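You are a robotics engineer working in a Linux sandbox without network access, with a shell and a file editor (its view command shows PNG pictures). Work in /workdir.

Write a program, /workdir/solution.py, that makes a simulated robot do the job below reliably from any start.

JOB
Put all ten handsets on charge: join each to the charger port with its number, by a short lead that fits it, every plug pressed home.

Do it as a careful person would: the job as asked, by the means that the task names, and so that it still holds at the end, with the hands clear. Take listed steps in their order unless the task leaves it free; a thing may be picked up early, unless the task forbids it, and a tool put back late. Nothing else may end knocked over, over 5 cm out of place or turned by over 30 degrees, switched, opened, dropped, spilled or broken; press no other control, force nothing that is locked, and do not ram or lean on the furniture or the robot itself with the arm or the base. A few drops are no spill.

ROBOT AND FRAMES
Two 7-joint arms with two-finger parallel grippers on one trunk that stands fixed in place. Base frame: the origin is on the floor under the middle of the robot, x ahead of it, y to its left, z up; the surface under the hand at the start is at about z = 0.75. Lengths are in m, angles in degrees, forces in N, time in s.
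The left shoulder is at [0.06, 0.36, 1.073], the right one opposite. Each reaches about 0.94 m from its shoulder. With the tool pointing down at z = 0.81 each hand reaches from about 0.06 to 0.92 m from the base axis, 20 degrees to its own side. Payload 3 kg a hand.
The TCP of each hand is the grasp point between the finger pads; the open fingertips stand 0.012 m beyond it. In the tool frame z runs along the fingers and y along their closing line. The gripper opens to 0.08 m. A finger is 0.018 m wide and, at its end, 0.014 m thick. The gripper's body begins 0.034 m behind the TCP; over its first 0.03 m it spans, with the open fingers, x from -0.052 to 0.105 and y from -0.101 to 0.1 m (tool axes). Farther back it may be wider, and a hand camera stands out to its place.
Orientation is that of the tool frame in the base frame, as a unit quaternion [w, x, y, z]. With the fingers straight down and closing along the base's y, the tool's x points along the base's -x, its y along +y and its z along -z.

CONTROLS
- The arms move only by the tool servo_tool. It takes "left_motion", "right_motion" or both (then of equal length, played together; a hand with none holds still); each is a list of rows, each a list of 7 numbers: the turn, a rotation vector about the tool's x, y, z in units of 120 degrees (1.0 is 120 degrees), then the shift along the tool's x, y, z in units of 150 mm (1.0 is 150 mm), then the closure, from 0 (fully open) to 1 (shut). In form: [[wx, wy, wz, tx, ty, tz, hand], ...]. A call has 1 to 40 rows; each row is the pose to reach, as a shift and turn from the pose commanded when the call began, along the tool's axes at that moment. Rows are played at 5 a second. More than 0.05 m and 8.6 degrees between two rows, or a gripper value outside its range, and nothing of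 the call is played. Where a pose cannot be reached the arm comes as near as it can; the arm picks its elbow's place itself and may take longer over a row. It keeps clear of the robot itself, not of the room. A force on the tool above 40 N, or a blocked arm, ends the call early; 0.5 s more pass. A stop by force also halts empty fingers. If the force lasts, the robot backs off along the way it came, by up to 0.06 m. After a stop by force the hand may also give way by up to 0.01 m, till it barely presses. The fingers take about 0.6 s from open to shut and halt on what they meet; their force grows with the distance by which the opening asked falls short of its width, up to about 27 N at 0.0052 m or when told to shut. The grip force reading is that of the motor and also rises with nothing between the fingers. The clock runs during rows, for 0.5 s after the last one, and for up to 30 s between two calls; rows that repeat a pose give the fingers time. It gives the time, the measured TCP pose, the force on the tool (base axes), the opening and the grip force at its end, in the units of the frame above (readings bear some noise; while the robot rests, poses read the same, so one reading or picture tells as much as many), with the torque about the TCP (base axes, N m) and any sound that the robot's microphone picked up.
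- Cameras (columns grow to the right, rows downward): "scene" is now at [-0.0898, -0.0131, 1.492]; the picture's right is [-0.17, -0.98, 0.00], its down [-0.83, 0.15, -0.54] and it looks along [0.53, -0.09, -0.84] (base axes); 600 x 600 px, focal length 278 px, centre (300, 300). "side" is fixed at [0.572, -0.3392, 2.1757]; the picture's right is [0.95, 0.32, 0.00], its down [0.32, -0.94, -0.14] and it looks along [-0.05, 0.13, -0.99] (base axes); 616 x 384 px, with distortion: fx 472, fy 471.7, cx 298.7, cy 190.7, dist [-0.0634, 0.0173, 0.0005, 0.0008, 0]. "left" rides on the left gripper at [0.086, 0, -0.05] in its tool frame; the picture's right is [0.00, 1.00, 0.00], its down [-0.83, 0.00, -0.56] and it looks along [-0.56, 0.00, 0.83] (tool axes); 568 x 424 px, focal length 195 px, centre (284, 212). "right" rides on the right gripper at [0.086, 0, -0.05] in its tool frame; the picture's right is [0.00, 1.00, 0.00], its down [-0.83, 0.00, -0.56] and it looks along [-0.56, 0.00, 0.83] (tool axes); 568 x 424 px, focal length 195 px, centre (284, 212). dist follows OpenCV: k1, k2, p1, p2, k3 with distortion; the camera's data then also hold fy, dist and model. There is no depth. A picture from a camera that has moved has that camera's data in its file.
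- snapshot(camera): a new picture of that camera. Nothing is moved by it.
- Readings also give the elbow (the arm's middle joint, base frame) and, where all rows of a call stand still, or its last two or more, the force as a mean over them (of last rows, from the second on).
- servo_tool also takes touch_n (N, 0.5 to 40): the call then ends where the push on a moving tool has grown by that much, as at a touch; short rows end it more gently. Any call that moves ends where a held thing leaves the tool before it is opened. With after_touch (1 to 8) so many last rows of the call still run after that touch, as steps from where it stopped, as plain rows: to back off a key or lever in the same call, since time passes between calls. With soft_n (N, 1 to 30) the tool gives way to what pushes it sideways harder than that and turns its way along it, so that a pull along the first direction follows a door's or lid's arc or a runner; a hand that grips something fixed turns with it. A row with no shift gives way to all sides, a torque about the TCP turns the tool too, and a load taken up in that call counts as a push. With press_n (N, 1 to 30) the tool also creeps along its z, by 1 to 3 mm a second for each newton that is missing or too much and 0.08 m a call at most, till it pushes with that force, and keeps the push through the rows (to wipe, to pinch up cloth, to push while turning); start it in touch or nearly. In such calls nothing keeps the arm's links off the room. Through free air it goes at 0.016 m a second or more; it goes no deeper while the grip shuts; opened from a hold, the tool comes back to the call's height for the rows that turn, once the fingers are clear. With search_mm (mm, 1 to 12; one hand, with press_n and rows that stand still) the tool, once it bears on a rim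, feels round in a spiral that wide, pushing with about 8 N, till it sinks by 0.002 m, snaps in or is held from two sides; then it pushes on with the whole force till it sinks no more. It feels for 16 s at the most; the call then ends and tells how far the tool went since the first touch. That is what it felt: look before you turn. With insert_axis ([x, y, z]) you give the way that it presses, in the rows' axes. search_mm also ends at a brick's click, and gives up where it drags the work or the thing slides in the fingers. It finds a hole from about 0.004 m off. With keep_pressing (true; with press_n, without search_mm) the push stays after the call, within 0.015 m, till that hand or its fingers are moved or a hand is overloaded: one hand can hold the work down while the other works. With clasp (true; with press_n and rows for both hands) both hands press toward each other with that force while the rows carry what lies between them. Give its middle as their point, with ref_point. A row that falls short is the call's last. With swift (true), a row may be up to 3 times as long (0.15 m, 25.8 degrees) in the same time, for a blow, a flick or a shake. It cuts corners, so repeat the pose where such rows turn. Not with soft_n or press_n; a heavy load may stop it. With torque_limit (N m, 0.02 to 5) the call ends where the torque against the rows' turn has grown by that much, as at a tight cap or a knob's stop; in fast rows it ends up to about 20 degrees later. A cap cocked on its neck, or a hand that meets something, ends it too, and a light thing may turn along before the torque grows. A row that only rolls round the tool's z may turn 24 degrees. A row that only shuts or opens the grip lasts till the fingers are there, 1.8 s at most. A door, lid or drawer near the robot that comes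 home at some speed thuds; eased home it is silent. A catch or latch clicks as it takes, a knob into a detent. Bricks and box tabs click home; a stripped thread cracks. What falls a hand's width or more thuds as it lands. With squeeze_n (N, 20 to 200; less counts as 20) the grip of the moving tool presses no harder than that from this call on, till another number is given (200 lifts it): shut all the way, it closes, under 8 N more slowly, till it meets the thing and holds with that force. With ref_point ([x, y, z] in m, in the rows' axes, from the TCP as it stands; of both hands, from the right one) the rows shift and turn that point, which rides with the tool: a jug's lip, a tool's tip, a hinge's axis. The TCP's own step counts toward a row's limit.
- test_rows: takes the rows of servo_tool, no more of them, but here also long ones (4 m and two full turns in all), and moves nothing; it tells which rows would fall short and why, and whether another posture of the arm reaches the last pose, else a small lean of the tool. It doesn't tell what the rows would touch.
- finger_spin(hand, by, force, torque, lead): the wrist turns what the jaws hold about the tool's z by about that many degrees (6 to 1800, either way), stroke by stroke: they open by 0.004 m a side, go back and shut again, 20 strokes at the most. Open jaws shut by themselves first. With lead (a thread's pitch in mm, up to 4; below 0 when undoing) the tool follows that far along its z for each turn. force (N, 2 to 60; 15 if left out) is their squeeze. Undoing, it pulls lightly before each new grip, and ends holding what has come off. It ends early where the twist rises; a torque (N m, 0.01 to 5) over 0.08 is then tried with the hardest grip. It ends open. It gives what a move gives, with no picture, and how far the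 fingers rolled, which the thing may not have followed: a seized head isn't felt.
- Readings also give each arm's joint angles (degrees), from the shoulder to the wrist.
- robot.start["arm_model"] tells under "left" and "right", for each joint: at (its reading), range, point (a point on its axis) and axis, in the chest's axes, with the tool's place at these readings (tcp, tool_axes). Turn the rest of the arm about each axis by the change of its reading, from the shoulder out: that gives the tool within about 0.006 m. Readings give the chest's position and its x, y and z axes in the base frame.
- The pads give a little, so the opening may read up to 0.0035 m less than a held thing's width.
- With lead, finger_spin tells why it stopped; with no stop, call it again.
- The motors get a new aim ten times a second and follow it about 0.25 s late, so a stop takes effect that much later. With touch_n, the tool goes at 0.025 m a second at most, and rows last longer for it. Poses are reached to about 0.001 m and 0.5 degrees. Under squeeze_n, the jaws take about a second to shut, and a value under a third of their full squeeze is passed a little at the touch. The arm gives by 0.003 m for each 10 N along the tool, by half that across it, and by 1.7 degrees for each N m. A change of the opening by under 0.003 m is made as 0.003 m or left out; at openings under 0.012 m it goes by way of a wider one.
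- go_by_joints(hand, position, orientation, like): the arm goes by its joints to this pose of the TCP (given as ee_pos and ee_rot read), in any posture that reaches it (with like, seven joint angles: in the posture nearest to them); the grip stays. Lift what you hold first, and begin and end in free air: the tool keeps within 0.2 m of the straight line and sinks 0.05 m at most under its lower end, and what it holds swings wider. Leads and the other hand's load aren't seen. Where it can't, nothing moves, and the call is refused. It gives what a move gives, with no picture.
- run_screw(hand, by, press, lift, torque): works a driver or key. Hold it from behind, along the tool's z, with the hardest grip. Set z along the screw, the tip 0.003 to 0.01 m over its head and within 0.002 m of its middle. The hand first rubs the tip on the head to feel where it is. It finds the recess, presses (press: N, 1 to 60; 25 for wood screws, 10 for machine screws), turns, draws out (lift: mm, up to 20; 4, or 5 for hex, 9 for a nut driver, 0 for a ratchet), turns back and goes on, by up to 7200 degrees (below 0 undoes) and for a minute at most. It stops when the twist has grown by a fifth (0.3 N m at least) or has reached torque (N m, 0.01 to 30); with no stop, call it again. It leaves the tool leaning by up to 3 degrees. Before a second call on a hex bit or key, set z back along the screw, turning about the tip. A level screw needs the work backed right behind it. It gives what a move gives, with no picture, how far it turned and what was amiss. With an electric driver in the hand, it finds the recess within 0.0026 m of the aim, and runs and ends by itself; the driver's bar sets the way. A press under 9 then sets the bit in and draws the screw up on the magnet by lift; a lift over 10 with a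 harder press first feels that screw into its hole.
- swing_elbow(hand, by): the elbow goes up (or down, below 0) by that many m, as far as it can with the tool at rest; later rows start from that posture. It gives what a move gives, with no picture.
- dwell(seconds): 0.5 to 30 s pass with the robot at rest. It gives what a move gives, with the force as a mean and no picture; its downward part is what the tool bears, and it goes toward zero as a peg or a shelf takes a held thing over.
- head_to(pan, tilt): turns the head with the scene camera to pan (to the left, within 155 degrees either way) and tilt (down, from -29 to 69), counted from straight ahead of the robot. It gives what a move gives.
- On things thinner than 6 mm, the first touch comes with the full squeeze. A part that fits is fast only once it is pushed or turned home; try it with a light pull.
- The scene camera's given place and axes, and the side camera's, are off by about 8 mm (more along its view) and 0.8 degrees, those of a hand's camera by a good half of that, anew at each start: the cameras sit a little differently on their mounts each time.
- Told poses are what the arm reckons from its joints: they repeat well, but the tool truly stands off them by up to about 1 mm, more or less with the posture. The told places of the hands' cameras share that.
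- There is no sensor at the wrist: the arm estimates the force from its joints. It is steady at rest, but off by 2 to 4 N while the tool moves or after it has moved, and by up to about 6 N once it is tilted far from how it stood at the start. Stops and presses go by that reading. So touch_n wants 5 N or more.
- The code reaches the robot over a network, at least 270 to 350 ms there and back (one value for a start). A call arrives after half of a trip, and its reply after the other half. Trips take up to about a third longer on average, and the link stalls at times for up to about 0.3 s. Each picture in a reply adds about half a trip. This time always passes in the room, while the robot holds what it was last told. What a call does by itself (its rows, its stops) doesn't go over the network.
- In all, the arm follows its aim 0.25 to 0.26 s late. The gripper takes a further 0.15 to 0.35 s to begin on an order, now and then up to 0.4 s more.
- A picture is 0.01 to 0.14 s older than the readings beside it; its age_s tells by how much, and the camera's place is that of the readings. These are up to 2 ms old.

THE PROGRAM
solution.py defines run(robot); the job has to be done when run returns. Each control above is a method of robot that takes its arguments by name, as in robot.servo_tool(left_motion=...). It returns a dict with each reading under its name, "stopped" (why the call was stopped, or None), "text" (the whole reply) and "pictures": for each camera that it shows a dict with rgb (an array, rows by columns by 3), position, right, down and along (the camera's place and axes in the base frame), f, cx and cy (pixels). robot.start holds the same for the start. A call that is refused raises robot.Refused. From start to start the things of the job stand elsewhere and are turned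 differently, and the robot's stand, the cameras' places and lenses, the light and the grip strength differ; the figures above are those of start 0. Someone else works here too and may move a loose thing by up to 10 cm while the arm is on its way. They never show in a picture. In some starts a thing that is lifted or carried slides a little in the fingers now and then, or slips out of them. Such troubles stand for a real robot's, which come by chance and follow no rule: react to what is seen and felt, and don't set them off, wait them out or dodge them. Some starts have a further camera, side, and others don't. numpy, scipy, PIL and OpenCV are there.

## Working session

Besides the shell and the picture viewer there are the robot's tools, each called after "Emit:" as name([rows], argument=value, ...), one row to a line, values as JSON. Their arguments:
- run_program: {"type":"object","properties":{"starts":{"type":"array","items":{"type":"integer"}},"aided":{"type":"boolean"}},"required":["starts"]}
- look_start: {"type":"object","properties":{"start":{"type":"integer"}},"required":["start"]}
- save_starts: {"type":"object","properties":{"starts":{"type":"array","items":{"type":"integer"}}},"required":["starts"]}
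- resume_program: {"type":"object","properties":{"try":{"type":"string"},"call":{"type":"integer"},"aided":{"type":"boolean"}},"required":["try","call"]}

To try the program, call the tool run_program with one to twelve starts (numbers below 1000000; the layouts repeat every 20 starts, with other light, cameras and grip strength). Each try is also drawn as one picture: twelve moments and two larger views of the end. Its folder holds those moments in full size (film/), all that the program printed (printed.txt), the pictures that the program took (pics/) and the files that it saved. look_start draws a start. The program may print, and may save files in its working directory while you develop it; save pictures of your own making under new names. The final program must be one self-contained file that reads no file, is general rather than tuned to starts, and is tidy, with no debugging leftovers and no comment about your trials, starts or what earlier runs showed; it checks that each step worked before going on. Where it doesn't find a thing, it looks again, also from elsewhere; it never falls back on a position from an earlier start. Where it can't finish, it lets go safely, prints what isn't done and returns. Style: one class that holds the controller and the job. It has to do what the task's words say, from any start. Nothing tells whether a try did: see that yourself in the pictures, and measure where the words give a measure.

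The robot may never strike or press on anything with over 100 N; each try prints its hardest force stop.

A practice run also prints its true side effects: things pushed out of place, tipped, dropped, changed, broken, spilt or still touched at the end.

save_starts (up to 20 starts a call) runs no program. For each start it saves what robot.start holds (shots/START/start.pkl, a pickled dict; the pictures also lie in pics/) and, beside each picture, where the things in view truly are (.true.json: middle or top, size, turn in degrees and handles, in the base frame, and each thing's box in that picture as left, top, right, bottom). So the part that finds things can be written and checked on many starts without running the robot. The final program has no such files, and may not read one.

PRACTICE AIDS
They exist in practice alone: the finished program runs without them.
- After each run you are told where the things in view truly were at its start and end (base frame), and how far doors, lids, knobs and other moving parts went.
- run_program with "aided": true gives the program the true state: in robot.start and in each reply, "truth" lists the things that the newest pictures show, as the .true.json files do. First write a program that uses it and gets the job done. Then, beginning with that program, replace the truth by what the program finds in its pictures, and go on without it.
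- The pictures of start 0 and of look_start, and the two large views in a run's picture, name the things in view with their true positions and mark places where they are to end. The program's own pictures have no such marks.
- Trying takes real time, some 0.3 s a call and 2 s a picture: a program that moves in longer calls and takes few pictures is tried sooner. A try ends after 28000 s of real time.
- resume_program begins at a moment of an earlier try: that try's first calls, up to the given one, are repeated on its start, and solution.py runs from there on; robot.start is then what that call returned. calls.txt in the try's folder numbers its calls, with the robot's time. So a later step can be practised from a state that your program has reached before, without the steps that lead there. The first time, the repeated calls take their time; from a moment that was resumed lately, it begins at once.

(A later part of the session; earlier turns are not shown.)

```bash
cd /workdir; cat src/a_*.py src/b_*.py
```

```text
"""Put ten handsets on charge, each joined to the charger port with its number.

A lead is fetched to the clear strip in front of the charger. Each of its plugs is then picked up by one
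hand, passed to the other so that it points along the fingers, and pressed home. Lengths are in m.
"""
from contextlib import suppress
from types import SimpleNamespace as Thing

import cv2
import numpy as np
from scipy.optimize import least_squares
from scipy.spatial.transform import Rotation

HANDS = ('left', 'right')
OTHER = {'left': 'right', 'right': 'left'}
SIDE = {'left': 1, 'right': -1}
X, Y, Z = np.eye(3)

TABLE = 0.75                    # height of the table top
COUNT, PITCH = 10, 0.038        # ports and rack slots, both numbered from the left
PORT_Z = 0.779                  # height of the charger's top
SOCKET_BACK = 0.077             # the handsets' sockets lie this far behind the ports
SOCKET_Z = {'white': 0.902, 'black': 0.874}     # by the colour of the lead that fits
HOLES = {'wide': (0.0125, 0.005), 'white': (0.009, 0.004), 'black': (0.0036, 0.0036)}     # along x and y

# Plugs: length, width and thickness of the body, then of the metal tip.
PLUGS = {'wide': (0.024, 0.016, 0.008, 0.009, 0.012, 0.0045),
         'white': (0.021, 0.012, 0.0065, 0.007, 0.0083, 0.0025),
         'black': (0.024, 0.011, 0.008, 0.009, 0.003, 0.003)}

COLOURS = ('white', 'black')
CABLE_STEP = 0.005

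# The bench as seen from the middle of the row of ports (x back, y left, z from the floor), and boxes on it.
FRONT, BACK, RIGHT, LEFT = -0.191, 0.268, -0.505, 0.48
STATION = np.array([[[-0.028, -0.216, 0], [0.022, 0.216, PORT_Z]],          # charger
                    [[0.03, -0.195, 0], [0.13, 0.195, 0.812]],              # rack
                    [[0.04, -0.18, 0], [0.114, 0.18, 0.904]]])              # handsets
WALLS = np.array([[[BACK, -2, 0], [2, 2, 3]], [[-2, -2, 0], [2, RIGHT, 3]], [[FRONT, LEFT + 0.04, 0], [2, 2, 0.95]]])
STANDING_PLUGS = np.array([[[-0.01, -0.178, 0], [0.01, 0.178, 0.815]], [[0.068, -0.178, 0], [0.086, 0.178, 0.935]]])
# Zones of the bench: the hand that looks, its camera's place and lean, and two corners.
ZONES = {'front': ('right', (-0.1, 0.1, 1.02), -20, (FRONT, -0.15), (-0.02, 0.36)),
         'left front': ('left', (-0.07, 0.28, 1.01), -20, (FRONT, 0.1), (0.11, LEFT)),
         'right front': ('right', (-0.07, -0.28, 1.01), -20, (FRONT, RIGHT), (0.11, -0.1)),
         'left back': ('left', (0.1, 0.28, 1.0), 0, (0.04, 0.05), (BACK, LEFT)),
         'right back': ('right', (0.1, -0.28, 1.0), 0, (0.04, RIGHT), (BACK, -0.05))}
HIGH = 1.06                     # an empty hand passes over everything at this height
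CARRY = 1.09                    # a lead hangs clear of the table from this height

OPEN, PINCH = 0.08, 0.032
GRIP_AHEAD = 0.002              # a plug is picked up with the pads' middle this far ahead of its body
HAND_BOXES = np.array([[[-0.03, -0.102, -0.092], [0.03, 0.102, -0.034]],    # body, in the tool frame
                       [[-0.052, -0.03, -0.09], [-0.03, 0.03, -0.045]],     # its back
                       [[0.03, -0.02, -0.085], [0.11, 0.02, -0.04]],        # camera
                       [[-0.05, -0.05, -0.33], [0.05, 0.05, -0.092]]])      # wrist
CAMERA_AT = np.array([0.086, 0.0, -0.05])       # a hand's camera, in its tool frame
MOUNT_SPREAD = np.array([0.005, 0.005, 0.008, 0.008, 0.008, 0.008])     # how far it may be off, in m and radians
PADS_AT = np.array([[-0.0046, -0.0476, 0.0048], [-0.0046, 0.0476, 0.0048]])     # the open fingers' dark pads


# ---------------------------------------------------------------- geometry

def unit(v):
    v = np.asarray(v, float)
    return v / np.linalg.norm(v)


def wound(degrees, middle=0):
    """The same angle, within half a turn of middle."""
    return (degrees - middle + 180) % 360 - 180 + middle


def heading(degrees):
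    return np.array([np.cos(np.radians(degrees)), np.sin(np.radians(degrees)), 0.0])


def frame(z, x):
    """The tool orientation with the fingers along z and the camera's side toward x."""
    z = unit(z)
    x = unit(np.asarray(x, float) - z * np.dot(x, z))
    return np.column_stack([x, np.cross(z, x), z])


def angle_between(R, S):
    return np.degrees(np.arccos(np.clip((np.trace(R.T @ S) - 1) / 2, -1, 1)))


def grid(*axes):
    return np.stack(np.meshgrid(*axes, indexing='ij'), -1).reshape(-1, len(axes))


def tool(yaw, lean=0.0):
    """Fingers down with the camera's side toward the heading yaw; lean tips the wrist toward that side."""
    side = heading(yaw)
    return frame(-Z * np.cos(np.radians(lean)) - side * np.sin(np.radians(lean)), side)


def camera_pose(eye, yaw, lean):
    R = tool(yaw, lean)
    return np.asarray(eye, float) - R @ CAMERA_AT, R


def pinch_pose(point, yaw, lean):
    """The pose with the fingertips just over the table on both sides of a point."""
    R = tool(yaw, lean)
    p = np.r_[point[:2], 0] - R[:, 2] * 0.008
    return at_height((p, R), TABLE + 0.0012 - 0.012 * R[2, 2] + 0.009 * abs(R[2, 0]))


def taking_way(pose, held):
    """The way of the hand that takes a plug over from one at this pose. It comes in with its camera's side
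    foremost, so that the cable leaves it on that side. A wide plug is taken by its flats, with the kink of its
    cable bending away from the camera."""
    p, R = pose
    along = R[:, 0]
    camera, aside, lean = (-held.bend * R[:, 1], 0.045, np.radians(20)) if held.kind == 'wide' else (R[:, 2], 0.02, 0)
    S = frame(along * np.cos(lean) - camera * np.sin(lean), camera)
    take = p + R @ held.face - along * PLUGS[held.kind][0] / 2 - S[:, 2] * 0.012
    return [(take - along * 0.09 - camera * aside, S), (take - along * 0.012 - camera * aside, S, 0.025),
            (take - along * 0.012, S, 0.012), (take, S, 0.005)]


def holds(kind, opening):
    """Whether fingers at this opening can be holding the body of a plug of this kind."""
    _, width, thick, *_ = PLUGS[kind]
    return thick - 0.0016 < opening < np.hypot(width, thick) + 0.0004


def by_edges(kind, opening):
    """Whether fingers at this opening hold a plug by its narrow edges rather than by its flats."""
    _, width, thick, *_ = PLUGS[kind]
    return opening > (width + thick) / 2 - 0.0006


def pinch_at(point, yaw, half, side=0, skew=0, lean=0):
    """A grip on something of this half width that lies along yaw on the bench; side 180 has the camera behind."""
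    opening = 2 * (half + 0.009 * np.tan(np.radians(abs(skew)))) + 0.009
    return Thing(pose=pinch_pose(point, yaw + side + skew, lean), opening=opening, side=side, lean=lean)


def raised(pose, by):
    return pose[0] + Z * by, pose[1]


def at_height(pose, z):
    return raised(pose, z - pose[0][2])


def box_points(low, high, spacing=0.02):
    return grid(*[np.linspace(a, b, int((b - a) / spacing) + 2) for a, b in zip(low, high)])


def gap(points, boxes):
    """The least distance from the points to the boxes; below 0 where a point lies inside one."""
    beyond = np.maximum(boxes[:, None, 0] - points, points - boxes[:, None, 1])
    return (np.linalg.norm(np.maximum(beyond, 0), axis=2) + np.minimum(beyond.max(2), 0)).min(initial=1.0)


def hidden(eye, points, boxes):
    """Which points lie behind one of the boxes, as seen from eye."""
    ends = (boxes[:, :, None] - eye) / (points - eye + 1e-9)
    return (ends.min(1).max(2).clip(0) < ends.max(1).min(2).clip(max=1)).any(0)

# ---------------------------------------------------------------- vision

def project(view, points):
    q = (np.asarray(points) - view.p) @ view.R
    return q[..., :2] / np.maximum(q[..., 2:], 1e-3) * view.f + view.c


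def remounted(view, mount):
    """The view as it truly is, given its camera's shift and turn from the told place."""
    p, R = view.told
    return Thing(**{**vars(view), 'p': p + R @ mount[:3], 'R': R @ Rotation.from_rotvec(mount[3:]).as_matrix()})


def sample(image, pixels, border=0):
    flat = np.asarray(pixels, np.float32).reshape(-1, 2)
    padded = np.resize(flat, (-(-len(flat) // 1024), 1024, 2))
    values = cv2.remap(image, padded, None, cv2.INTER_LINEAR, borderValue=(border,) * 4)
    return values.reshape(-1, *image.shape[2:])[:len(flat)].reshape(pixels.shape[:-1] + image.shape[2:])


def find_pads(rgb):
    """Pixel centres of the two dark finger pads against a plain ground, or None."""
    grey = cv2.GaussianBlur(rgb.astype(np.float32).mean(2), (0, 0), 0.7)
    top, blobs, square = 245, [], np.ones((5, 5))
    for left, right in ((120, 250), (318, 448)):
        window = grey[top:372, left:right]
        smooth = cv2.blur(window, (15, 15))
        core = np.unravel_index(smooth.argmin(), smooth.shape)
        dark = window < 0.6 * smooth[core] + 0.4 * np.median(window)
        labels = cv2.connectedComponents(cv2.morphologyEx(dark.astype(np.uint8), cv2.MORPH_OPEN, square))[1]
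        blob = cv2.morphologyEx((labels == labels[core]).astype(np.uint8), cv2.MORPH_CLOSE, square)
        rows, columns = np.nonzero(blob)
        blobs.append((columns.mean() + left, rows.mean() + top, len(rows)))
    (u0, v0, n0), (u1, v1, n1) = blobs
    sound = abs(v0 - v1) < 6 and abs(n0 - n1) < 0.15 * n0 and 0.033 < n0 / (u1 - u0) ** 2 < 0.056
    return np.array([[u0, v0], [u1, v1]]) if sound else None


def plan_view(view, low, high, z, step):
    """The picture laid flat on the plane at height z: rows run along x, columns along y."""
    xs, ys = np.arange(low[0], high[0], step), np.arange(low[1], high[1], step)
    points = grid(xs, ys, [z]).reshape(len(xs), len(ys), 3)
    pixels = project(view, points).astype(np.float32)
    rgb = cv2.remap(view.rgb, pixels, None, cv2.INTER_CUBIC)
    seen = cv2.remap(view.clear, pixels, None, cv2.INTER_NEAREST) > 0
    return Thing(rgb=rgb, seen=seen, points=points, low=np.array(low[:2], float), step=step, eye=view.p)


def at(plan, image, points, border=0):
    return sample(image, ((points[..., :2] - plan.low) / plan.step)[..., ::-1], border)


def mark_leads(plan):
    """Give the plan its marks: how white, how black and how unlike the table each point is."""
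    rgb = plan.rgb.copy()
    rgb[~plan.seen] = np.median(rgb[plan.seen], 0)
    scale = plan.step / 0.002
    ground = cv2.medianBlur(cv2.resize(rgb, None, fx=scale, fy=scale, interpolation=cv2.INTER_AREA), 29)
    ground = np.log(cv2.resize(ground.astype(np.float32), rgb.shape[1::-1]) + 8)
    change = np.log(cv2.GaussianBlur(rgb.astype(np.float32), (0, 0), 0.6) + 8) - ground
    bluer = change[..., 2] - change[..., :2].mean(2)
    black = np.clip((np.clip(bluer, 0, 0.3) * 0.8 - change.mean(2) - 0.3) / 0.45, 0, 1)
    light = np.clip((change[..., 2] + 0.2) / 0.2, 0, 1)
    reach = np.ones((round(0.025 / plan.step) | 1,) * 2)
    peak = cv2.dilate(cv2.GaussianBlur(bluer * light * plan.seen, (0, 0), 0.0012 / plan.step), reach)
    neutral = np.clip((bluer / np.clip(cv2.blur(peak, reach.shape), 0.09, 0.3) - 0.25) / 0.5, 0, 1)
    white = neutral * light
    plan.marks = np.dstack([white, black, np.maximum(neutral, black)]) * plan.seen[..., None].astype(np.float32)


def plug_pattern(kind, on_edge, colour):
    """Sample points (along, across; from the middle of the body) and their weight for each mark. Seen aslant, a
    plug shows its sides: so also how far each point then moves outward, and how high over the middle it lies."""
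    length, width, thick, tip, tip_width, tip_thick = np.array(PLUGS[kind]) * 1000
    if on_edge:
        width, thick, tip_width, tip_thick = thick, width, tip_thick, tip_width
    end, half, tip_half, own = length / 2, width / 2, tip_width / 2, COLOURS.index(colour)

    def band(u0, u1, v0, v1, mark, weight, spread, lift=(0, 0)):
        us = np.linspace(u0, u1, max(2, round((u1 - u0) / 3.5) + 1))
        vs = np.linspace(v0, v1, max(2, round((v1 - v0) / 2.5) + 1))
        points = grid(us, np.r_[-vs, vs])
        weights = np.tile(np.eye(3)[mark] * weight / len(points), (len(points), 1))
        return points / 1000, weights, np.sign(points) * spread / 2000, np.ones_like(points) * lift / 2000

    parts = [band(1 - end, end - 1, 0.5, half - 0.7, own, 0.35, (0, 0), (thick, thick)),
             band(1 - end, end - 1, half - 2, half - 0.7, own, 0.3, (0, thick), (thick, 0)),
             band(0.7 - end, 2.5 - end, 0.5, half - 0.7, own, 0.08, (thick, 0)),
             band(-end - 22, -end - 1, 0.1, 0.7, own, 0.15, (0, 0)),
             band(end + 1, end + tip - 0.7, 0.1, max(tip_half - 1, 0.3), 2, 0.12, (tip_thick, 0)),
             band(-end, end, half + 0.7, half + 3, own, -0.6, (0, thick)),
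             band(-end - 6, -end - 0.7, 3.5, max(half, 5), own, -0.3, (thick, 0)),
             band(-end - 22, -end - 8, 4.5, 7, own, -0.1, (0, 0)),
             band(end + tip + 0.7, end + tip + 4, 0.1, half, own, -0.25, (tip_thick, 0)),
             band(end + 0.7, end + tip, tip_half + 1.5, half + 2, own, -0.1, (thick, tip_thick))]
    return [np.vstack(column) for column in zip(*parts)]


def placed(poses, offsets):
    """Where points given along and across a thing lie, for each of its poses (x, y, heading in degrees)."""
    c, s = np.cos(np.radians(poses[:, 2:])), np.sin(np.radians(poses[:, 2:]))
    u, v = offsets[..., 0], offsets[..., 1]
    return np.stack([poses[:, :1] + c * u - s * v, poses[:, 1:2] + s * u + c * v], -1)


def shapes_of(colours, wide=True):
    return [(kind, on_edge, colour) for colour in colours for kind in [colour] + ['wide'] * wide
            for on_edge in (False, True)]


def find_plugs(plan, shapes, least=0.5):
    """The plugs of these shapes (kind, on edge, colour) in a marked plan, best match first."""
    found = []
    stride, size = round(0.003 / plan.step), round(0.005 / plan.step) | 1
    for kind, on_edge, colour in shapes:
        offsets, weights, spread, lift = plug_pattern(kind, on_edge, colour)
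        height = PLUGS[kind][1 if on_edge else 2] / 2

        def rate(poses):
            slant = (poses[:, :2] - plan.eye[:2]) / (plan.eye[2] - TABLE)
            own_slant = placed(np.c_[0 * slant, -poses[:, 2]], slant[:, None])
            points = placed(poses, offsets + spread * np.abs(own_slant) + lift * own_slant)
            points = points + slant[:, None] * (height + TABLE - plan.points[0, 0, 2])
            return at(plan, plan.marks, points).reshape(len(poses), -1) @ weights.ravel()

        solid = cv2.blur(plan.marks[..., COLOURS.index(colour)], (size, size))[::stride, ::stride]
        seeds = plan.points[::stride, ::stride][solid > 0.55][:1500, :2]
        if not len(seeds):
            continue
        poses = [np.c_[seeds, np.full(len(seeds), yaw)] for yaw in range(0, 360, 15)]
        poses, scores = np.vstack(poses), np.concatenate([rate(p) for p in poses])
        for _ in range(16):
            if not len(poses) or scores.max() < least - 0.15:
                break
            pose = poses[scores.argmax()]
            far = np.linalg.norm(poses[:, :2] - pose[:2], axis=1) > 0.008
            poses, scores = poses[far], scores[far]
            trials = [pose, pose + [0, 0, 180]]
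            for reach in (1.5, 1.5, 0.7, 0.3):
                moves = grid(*[np.arange(-2, 3)] * 3) * [0.001, 0.001, 3] * reach
                trials = [(t + moves)[rate(t + moves).argmax()] for t in trials]
            results = rate(np.array(trials))
            x, y, yaw = trials[results.argmax()]
            middle = np.array([x, y, TABLE + height])
            found.append(Thing(kind=kind, on_edge=on_edge, colour=colour, score=results.max(), yaw=yaw % 360,
                               middle=middle, face=middle + heading(yaw) * PLUGS[kind][0] / 2, plan=plan))
    kept = []
    for plug in sorted(found, key=lambda p: -p.score):
        if plug.score > least and all(np.linalg.norm(plug.middle - k.middle) > 0.011 for k in kept):
            plug.cable = follow_cable(plan, plug)
            kept.append(plug)
    return kept


def follow_cable(plan, plug):
    """Poses (x, y, heading) every CABLE_STEP along the cable from a plug's rear, as far as it can be followed."""
    mark = np.ascontiguousarray(plan.marks[..., COLOURS.index(plug.colour)])
    ahead = np.arange(1, 7) * 0.002
    line, flanks = grid(ahead, [0]), grid(ahead, [-0.005, 0.005])
    rear = plug.middle - heading(plug.yaw) * (PLUGS[plug.kind][0] / 2 + 0.004)
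    pose, path, misses = np.array([*rear[:2], plug.yaw + 180]), [], 0
    bends = np.arange(-30, 31, 5)
    while len(path) < 45 and misses < 3:
        poses = pose + np.outer(bends, [0, 0, 1])
        scores = at(plan, mark, placed(poses, line)).mean(1) - 0.5 * at(plan, mark, placed(poses, flanks)).mean(1)
        best = (scores - 0.004 * np.abs(bends)).argmax()
        pose = poses[best] + heading(poses[best, 2]) * CABLE_STEP
        misses = misses + 1 if scores[best] < 0.22 else 0
        path.append(pose)
    return np.reshape(path[:len(path) - misses], (-1, 3))


def bend_of(plug):
    """1 where the kink half way along a plug's cable turns left, as one follows it from the plug; else -1."""
    headings = np.r_[plug.yaw + 180, plug.cable[:34, 2]]
    return 1 if headings[-1] > headings[int(0.55 * (len(headings) - 1))] else -1


def clutter(plan, grip):
    """How much lies under the open fingers at a grip."""
    p, R = grip.pose
    across = grip.opening / 2 + np.arange(0.001, 0.018, 0.001)
    points = p + grid(np.arange(-0.011, 0.0115, 0.001), np.r_[-across[::-1], across], [0.008]) @ R.T
    marks = at(plan, plan.marks, points)[:, 2].reshape(23, -1)
    return 14 * max(0, cv2.blur(marks, (4, 4)).max() - 0.4) + 25 * np.clip(marks - 0.3, 0, 1).mean()


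def table_likeness(plan):
    """1 where the plan is about as light and as yellow as the table, 0 where it is far darker or greyer."""
    log = np.log(cv2.GaussianBlur(plan.rgb.astype(np.float32), (0, 0), 1.0) + 8)
    light, yellow = log.mean(2), log[..., :2].mean(2) - log[..., 2]
    ahead = plan.seen & (np.abs(plan.points[..., :2] - [0.48, -0.1]) < [0.2, 0.35]).all(2)
    table = ahead & (light > np.median(light[ahead]))
    return np.minimum(np.clip((light - np.median(light[table]) + 0.8) / 0.35, 0, 1),
                      np.clip((yellow - np.median(yellow[table]) + 0.18) / 0.1, 0, 1))


def find_charger(view):
    """Rough (x, y, heading in degrees) of the middle of the row of ports: a dark bar on the light table."""
    plan = plan_view(view, (0.1, -0.7), (0.9, 0.5), (TABLE + PORT_Z) / 2, 0.002)
    light = table_likeness(plan)
    end = PITCH * (COUNT - 1) / 2 + 0.025
    along, deep = np.linspace(-end + 0.01, end - 0.01, 16), [-0.02, -0.008, 0.004]
    pairs = [(grid([-0.045, -0.034], along), grid([-0.022, 0.008], along))]
    pairs += [(grid(deep, [s * (end + 0.006), s * (end + 0.03)]), grid(deep, [s * (end - 0.006), s * (end - 0.03)]))
              for s in (-1, 1)]

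    def rate(poses):
        steps = np.array([at(plan, light, placed(poses, outer)).mean(1) - at(plan, light, placed(poses, inner)).mean(1)
                          for outer, inner in pairs])
        return steps.min(0) + 0.5 * steps.mean(0)

    poses = grid(np.arange(0.3, 0.7, 0.006), np.arange(-0.35, 0.15, 0.008), np.arange(-12, 13, 3))
    poses = poses[rate(poses).argmax()] + grid(*[np.arange(-4, 5)] * 3) * [0.0015, 0.002, 0.5]
    scores = rate(poses)
    return poses[scores.argmax()] if scores.max() > 0.7 else None


def hole_plan(view, low, high, z, kind):
    """A plan whose score tells how much darker a hole of this kind would be there than each of its four sides."""
    plan = plan_view(view, low, high, z, 0.0004)
    light = np.log(plan.rgb.max(2).astype(np.float32) + 12)
    half_x, half_y = np.array(HOLES[kind]) / 2
    x, y = np.meshgrid(*[np.arange(-24, 25) * plan.step] * 2, indexing='ij')

    def mean(area):
        return cv2.filter2D(light, -1, area.astype(np.float32) / area.sum())

    sides = [mean((s * u > a) & (s * u < a + 0.0016) & (np.abs(v) < b))
             for u, v, a, b in ((x, y, half_x, 0.7 * half_y), (y, x, half_y, 0.8 * half_x)) for s in (-1, 1)]
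    inside = mean((np.abs(x) < half_x - 0.0004) & (np.abs(y) < half_y - 0.0005))
    score = 0.6 * np.min(sides, 0) + 0.4 * np.mean(sides, 0) - inside
    plan.score = cv2.GaussianBlur(score, (0, 0), 1.5) * plan.seen
    return plan


def best_hole(plan, point, reach):
    """The best scoring point of a hole plan within reach of point, and its score (0 on the window's border)."""
    offsets = grid(*[np.linspace(-reach, reach, 41)] * 2)
    scores = at(plan, plan.score, point[:2] + offsets)
    offset = offsets[scores.argmax()]
    return np.r_[point[:2] + offset, plan.points[0, 0, 2]], scores.max() * (np.abs(offset).max() < reach)


def port_row():
    return np.c_[np.zeros(COUNT), PITCH * ((COUNT - 1) / 2 - np.arange(COUNT))]


def find_ports(view, rough):
    """Sightings (index, point) of the charger's ports near a rough (x, y, heading)."""
    plan = hole_plan(view, rough[:2] - [0.08, 0.22], rough[:2] + [0.08, 0.22], PORT_Z, 'wide')
    blurred = cv2.GaussianBlur(np.clip(plan.score, 0, 0.3), (0, 0), 2)
    poses = rough + grid(np.arange(-0.012, 0.0125, 0.001), np.arange(-0.018, 0.0185, 0.001), np.arange(-5, 5.1, 0.25))
    rows = placed(poses, port_row())
    row = rows[at(plan, blurred, rows).sum(1).argmax()]
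    holes = [best_hole(plan, point, 0.003) for point in row]
    return [(i, point) for i, (point, score) in enumerate(holes) if score > 0.08]
```

```bash
cd /workdir; cat src/c_*.py src/d_*.py
```

```text
# ---------------------------------------------------------------- arms

HAND_POINTS = np.vstack([box_points(*box) for box in HAND_BOXES])


def finger_points(opening):
    return grid([-0.009, 0.009], np.outer([-1, 1], opening / 2 + np.array([0, 0.016])).ravel(), [-0.03, -0.01, 0.012])


def arm_chain(model, chest, side):
    axes = np.array(model['axis'], float)
    return Thing(side=side, at=np.radians(model['at']), limits=np.array(model['range'], float),
                 points=np.array(model['point']) + chest, axes=axes / np.linalg.norm(axes, axis=1)[:, None],
                 tcp=np.array(model['tcp']) + chest, R=np.array(model['tool_axes'], float).T)


def forward(arm, q):
    """The tool's pose, and each joint's point and axis, at the joint angles q (radians)."""
    R, t, points, axes = np.eye(3), np.zeros(3), [], []
    for point, axis, change in zip(arm.points, arm.axes, q - arm.at):
        points.append(R @ point + t)
        axes.append(R @ axis)
        R = R @ cv2.Rodrigues(axis * change)[0]
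        t = points[-1] - R @ point
    return R @ arm.tcp + t, R @ arm.R, np.array(points), np.array(axes)


def swing(arm, p):
    """How far the arm is swung toward the other one when its tool is at p, in degrees."""
    return np.degrees(np.arctan2(arm.side * (arm.points[0, 1] - p[1]), p[0] - arm.points[0, 0]))


def tilt_and_yaw(arm, pose):
    """The tool's tilt (a rotation vector) and its camera's heading, wound the way that the wrist must wind."""
    p, R = pose
    tilt = Rotation.align_vectors([R[:, 2]], [-Z])[0]
    x, y, _ = tilt.inv().apply(R[:, 0])
    return np.r_[tilt.as_rotvec(), wound(np.degrees(np.arctan2(y, x)), arm.side * (135 - swing(arm, p)))]


def posture(arm, pose):
    """The elbow-up joint angles (degrees) and joint points for a tool pose, or None where there are none."""
    p, R = pose
    swung = swing(arm, p)
    q = np.radians([0.8 * swung, 0, 0.2 * swung, 130, 0, 55, arm.side * tilt_and_yaw(arm, pose)[3] - 180 + swung])
    for _ in range(25):
        tcp, axes_now, points, axes = forward(arm, q)
        miss = np.r_[p - tcp, 0.3 * cv2.Rodrigues(R @ axes_now.T)[0].ravel()]
        if np.linalg.norm(miss) < 5e-4:
            return wound(np.degrees(q), arm.limits.mean(1)), points
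        J = np.vstack([np.cross(axes, tcp - points).T, 0.3 * axes.T])
        step = J.T @ np.linalg.solve(J @ J.T + 2e-4 * np.eye(6), miss)
        q = q + step * min(1, 0.4 / np.abs(step).max())
    return None


def route(arm, start, via, end, step=0.046):
    """Evenly spaced poses from start through the points via to end, turning the way that the wrist allows."""
    points = np.array([start[0], *via, end[0]])
    gone = np.r_[0, np.cumsum(np.linalg.norm(np.diff(points, axis=0), axis=1))]
    first, last = tilt_and_yaw(arm, start), tilt_and_yaw(arm, end)
    degrees = np.linalg.norm(np.r_[np.degrees(last - first)[:3], last[3] - first[3]])
    way = []
    for share in np.linspace(0, 1, int(max(gone[-1] / step, degrees / 7.6)) + 2)[1:]:
        *tilt, yaw = first + (last - first) * share
        way.append((np.array([np.interp(share * gone[-1], gone, column) for column in points.T]),
                    Rotation.from_rotvec(tilt).as_matrix() @ tool(yaw)))
    return way


class Setback(Exception):
    """A step didn't work; the job may try it again."""


class ChargingJob:
    """The controller of both arms, and the job that they do."""

    def __init__(self, robot):
        self.robot = robot
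        self.state = dict(robot.start)
        chest = np.array(self.state['chest position'])
        self.arms = {hand: arm_chain(self.state['arm_model'][hand], chest, SIDE[hand]) for hand in HANDS}
        self.opening = {hand: OPEN for hand in HANDS}
        self.held = {hand: None for hand in HANDS}
        self.mount = {hand: np.zeros(6) for hand in HANDS}      # each camera's true place, less the told one
        self.origin, self.yaw = np.zeros(3), 0.0                # of the station's frame
        self.slots = []
        self.loose = {}                                         # plugs by the zone that they were last seen in
        self.changed = set(ZONES)                               # zones that want a new look
        self.tried = []                                         # (plug's place, pose) of grips that came to nothing

    # ------------------------------------------------------------ controller

    def call(self, control, **arguments):
        reply = getattr(self.robot, control)(**arguments)
        self.state.update(reply)
        return reply

    def pose(self, hand):
        w, x, y, z = self.state[hand + '_ee_rot']
        return np.array(self.state[hand + '_ee_pos'], float), Rotation.from_quat([x, y, z, w]).as_matrix()

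    def width(self, hand):
        return self.state[hand + '_gripper_width']

    def row(self, hand, p, R):
        p0, R0 = self.pose(hand)
        spin = np.degrees(Rotation.from_matrix(R0.T @ R).as_rotvec()) / 120
        return [float(v) for v in (*spin, *(R0.T @ (p - p0) / 0.15), 1 - self.opening[hand] / OPEN)]

    def trace(self, hand, way):
        """One pose for each row along straight lines through the poses of way."""
        poses = [self.pose(hand)]
        for p, R, *slow in way:
            p0, R0 = poses[-1]
            spin = Rotation.from_matrix(R0.T @ R).as_rotvec()
            count = int(max(np.linalg.norm(p - p0) / min([0.047, *slow]), angle_between(R0, R) / 8.3)) + 1
            poses += [(p0 + (p - p0) * i / count, R0 @ Rotation.from_rotvec(spin * i / count).as_matrix())
                      for i in range(1, count + 1)]
        return poses[1:]

    def move(self, ways, strict=True, **guard):
        """Move each hand through its poses (p, R), or (p, R, length of a row) for a slower stretch."""
        traces = {hand: self.trace(hand, way) for hand, way in ways.items()}
        length = max(map(len, traces.values()))
        traces = {hand: poses + poses[-1:] * (length - len(poses)) for hand, poses in traces.items()}
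        while length:
            count = min(length, 40)
            for hand, poses in traces.items():
                turned = [angle_between(self.pose(hand)[1], R) > 160 for _, R in poses[:count]]
                count = max(1, turned.index(True)) if any(turned) else count
            self.play({hand: poses[:count] for hand, poses in traces.items()}, **guard)
            for hand, poses in traces.items():
                if not self.stands_at(hand, poses[count - 1]):
                    self.play({hand: self.trace(hand, [(*poses[count - 1], 0.03)])[:40]}, **guard)
                if not self.stands_at(hand, poses[count - 1]):
                    if strict:
                        raise Setback(f'the {hand} hand fell short of its aim')
                    return
            traces, length = {hand: poses[count:] for hand, poses in traces.items()}, length - count

    def play(self, traces, **guard):
        reply = self.call('servo_tool', **guard, **{hand + '_motion': [self.row(hand, *pose) for pose in poses]
                                                    for hand, poses in traces.items()})
        if reply['stopped']:
            raise Setback(reply['stopped'])

    def stands_at(self, hand, pose):
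        p, R = self.pose(hand)
        return np.linalg.norm(p - pose[0]) < 0.02 and angle_between(R, pose[1]) < 6

    def grip(self, hand, opening):
        self.opening[hand] = opening
        self.move({hand: [self.pose(hand)]})
        return self.width(hand)

    def within_reach(self, hand, pose):
        """The pose, or the nearest one that the arm can take toward the middle of its reach."""
        outward = (pose[0] - self.arms[hand].points[0]) * [1, 1, 0]
        poses = ((pose[0] + (0.5 * unit(outward) - outward) * share, pose[1]) for share in np.arange(0, 0.7, 0.05))
        return next((near for near in poses if self.strain(hand, near) < 0.6), pose)

    def above(self, hand, pose):
        """The poses that lead up from this one to where the hand is over everything, with room to turn."""
        top = pose if pose[0][2] > HIGH - 0.01 else self.within_reach(hand, at_height(pose, HIGH))
        u, v, z = self.local(top[0])
        poses = [pose, top, (self.place(min(u, BACK - 0.14), max(v, RIGHT + 0.14), z), pose[1])]
        return [pose] + [now for before, now in zip(poses, poses[1:]) if np.linalg.norm(now[0] - before[0]) > 0.01]

    def swing_to(self, hand, pose):
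        """Go to a pose through free air by the joints, which also brings the elbow up."""
        found = posture(self.arms[hand], pose)
        x, y, z, w = Rotation.from_matrix(pose[1]).as_quat().tolist()
        try:
            reply = self.call('go_by_joints', hand=hand, position=pose[0].tolist(), orientation=[w, x, y, z],
                              **({'like': found[0].tolist()} if found else {}))
            if reply['stopped']:
                raise Setback(reply['stopped'])
        except self.robot.Refused:
            self.move({hand: route(self.arms[hand], self.pose(hand), [], pose)})

    def park(self, hand):
        pose = np.array([0.36, SIDE[hand] * 0.4, 1.4]), tool(SIDE[hand] * 130)
        if np.linalg.norm(self.pose(hand)[0] - pose[0]) > 0.03:
            rise = self.above(hand, self.pose(hand))[1:]
            if rise:
                self.move({hand: rise}, strict=False)
            self.swing_to(hand, pose)

    def raise_elbow(self, hand):
        """Long turns of the wrist let the elbow sag aside; on the next way down or up it would swing right round."""
        found = posture(self.arms[hand], self.pose(hand))
        if found and found[0][1] < 20 and abs(self.state[hand + '_joint angles'][2] - found[0][2]) > 20:
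            self.swing_to(hand, self.pose(hand))

    def travel(self, hand, pose):
        """Bring an empty hand to a pose: up, over everything, and down."""
        self.park(OTHER[hand])
        rise, descent = self.above(hand, self.pose(hand)), self.above(hand, pose)[::-1]
        self.move({hand: rise[1:] + route(self.arms[hand], rise[-1], [], descent[0])})
        self.raise_elbow(hand)
        if descent[1:]:
            self.move({hand: descent[1:]})

    def look(self, hand):
        picture = self.call('snapshot', camera=hand)['pictures'][hand]
        told = np.array(picture['position']), np.column_stack([picture['right'], picture['down'], picture['along']])
        view = remounted(Thing(rgb=picture['rgb'], f=picture['f'], c=np.array([picture['cx'], picture['cy']]) - 0.5,
                               told=told, hand=hand, tool=self.pose(hand)), self.mount[hand])
        p, R = view.tool
        fingertips = project(view, p + R @ [0.011, 0, 0.013])[1]
        view.clear = np.zeros(view.rgb.shape[:2], np.uint8)
        view.clear[2:int(fingertips) - 2, 2:-2] = 1
        return view

    # ------------------------------------------------------------ the station

    def place(self, u, v, z):
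        """A point of the station's frame, in the base frame."""
        return self.origin + heading(self.yaw) * u + heading(self.yaw + 90) * v + Z * z

    def local(self, points):
        return (points - self.origin) @ np.column_stack([heading(self.yaw), heading(self.yaw + 90), Z])

    def sight_pads(self):
        """Where each camera sees its own finger pads, held up before the wall."""
        sightings = {}
        for x, z, lean in ((0.36, 1.33, 0), (0.4, 1.4, 20), (0.33, 1.25, -15)):
            hands = [hand for hand in HANDS if hand not in sightings]
            if hands:
                poses = {hand: (np.array([x, SIDE[hand] * 0.36, z]), tool(180, lean)) for hand in hands}
                self.move({hand: route(self.arms[hand], self.pose(hand), [], poses[hand]) for hand in hands})
            for hand in hands:
                view = self.look(hand)
                pixels = find_pads(view.rgb)
                if pixels is not None:
                    sightings[hand] = view, pixels
        return list(sightings.values())

    def calibrate(self, pads, ports):
        """Fit the cameras' mounts and the station's frame to the sightings of pads and ports."""
        def misses(x):
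            mounts = dict(zip(HANDS, x[3:].reshape(2, 6)))
            row = np.c_[placed(x[None, :3], port_row())[0], np.full(COUNT, PORT_Z)]
            parts = [mount / MOUNT_SPREAD for mount in mounts.values()]
            parts += [(project(remounted(view, mounts[view.hand]), view.tool[0] + PADS_AT @ view.tool[1].T) - pixels) / 0.4
                      for view, pixels in pads]
            parts += [(project(remounted(view, mounts[view.hand]), row[indices]) - pixels) / 0.5
                      for view, indices, pixels in ports]
            return np.concatenate([part.ravel() for part in parts])

        x = np.r_[self.origin[:2], self.yaw, self.mount['left'], self.mount['right']]
        x = least_squares(misses, x, loss='soft_l1', x_scale=np.r_[0.01, 0.01, 1, MOUNT_SPREAD, MOUNT_SPREAD]).x
        self.origin, self.yaw, self.mount = np.r_[x[:2], 0], x[2], dict(zip(HANDS, x[3:].reshape(2, 6)))

    def locate_charger(self):
        for eye in ((0.42, -0.12, 1.15), (0.4, -0.03, 1.18), (0.44, -0.22, 1.2)):
            self.move({'right': route(self.arms['right'], self.pose('right'), [], camera_pose(eye, 180, -20))})
            rough = find_charger(self.look('right'))
            if rough is not None:
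                self.origin, self.yaw = np.r_[rough[:2], 0], rough[2]
                return
        raise Setback('the charger was not found')

    def survey(self):
        """Find the station, its ports and the handsets' sockets, and true up the cameras on the way."""
        pads = self.sight_pads()
        self.calibrate(pads, [])
        self.locate_charger()
        views, ports = [], []
        for hand in ('right', 'left'):
            side = SIDE[hand]
            for v, yaw in ((-0.11, 180), (0, 180), (0, 110), (0.12, 180)):
                pose = self.within_reach(hand, camera_pose(self.place(0.03, side * v, 1.025), side * yaw, -15))
                if views and views[-1].hand == hand:
                    self.move({hand: [pose]})
                else:
                    self.travel(hand, pose)
                view = self.look(hand)
                near = [(i, p) for i, p in find_ports(view, np.r_[self.origin[:2], self.yaw]) if abs(p - view.p)[1] < 0.16]
                if len(near) > 3:
                    ports.append((view, [i for i, _ in near], project(view, [p for _, p in near])))
                views.append(view)
        if len({i for _, indices, _ in ports for i in indices}) < COUNT:
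            raise Setback('not all ports were found')
        self.calibrate(pads, ports)
        views = [remounted(view, self.mount[view.hand]) for view in views]
        self.slots = [self.find_slot(views, index, v) for index, (_, v) in enumerate(port_row())]

    def find_slot(self, views, index, v):
        """A port, the socket of the handset with its number, and the colour of the lead that fits that socket."""
        about, options = self.place(SOCKET_BACK, v, 0), []
        for colour in COLOURS:
            holes = [best_hole(hole_plan(view, about - 0.02, about + 0.02, SOCKET_Z[colour], colour), about, 0.005)
                     for view in views if abs(view.p - about)[1] < 0.11]
            holes = [(point, score) for point, score in holes if score > 0.2]
            if holes:
                options.append((sum(score for _, score in holes), colour, np.median([p for p, _ in holes], 0)))
        if not options:
            raise Setback(f'the socket of handset {index + 1} was not found')
        _, colour, socket = max(options, key=lambda option: option[0])
        return Thing(number=index + 1, v=v, port=self.place(0, v, PORT_Z), socket=socket, colour=colour, ends_in=0)
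```

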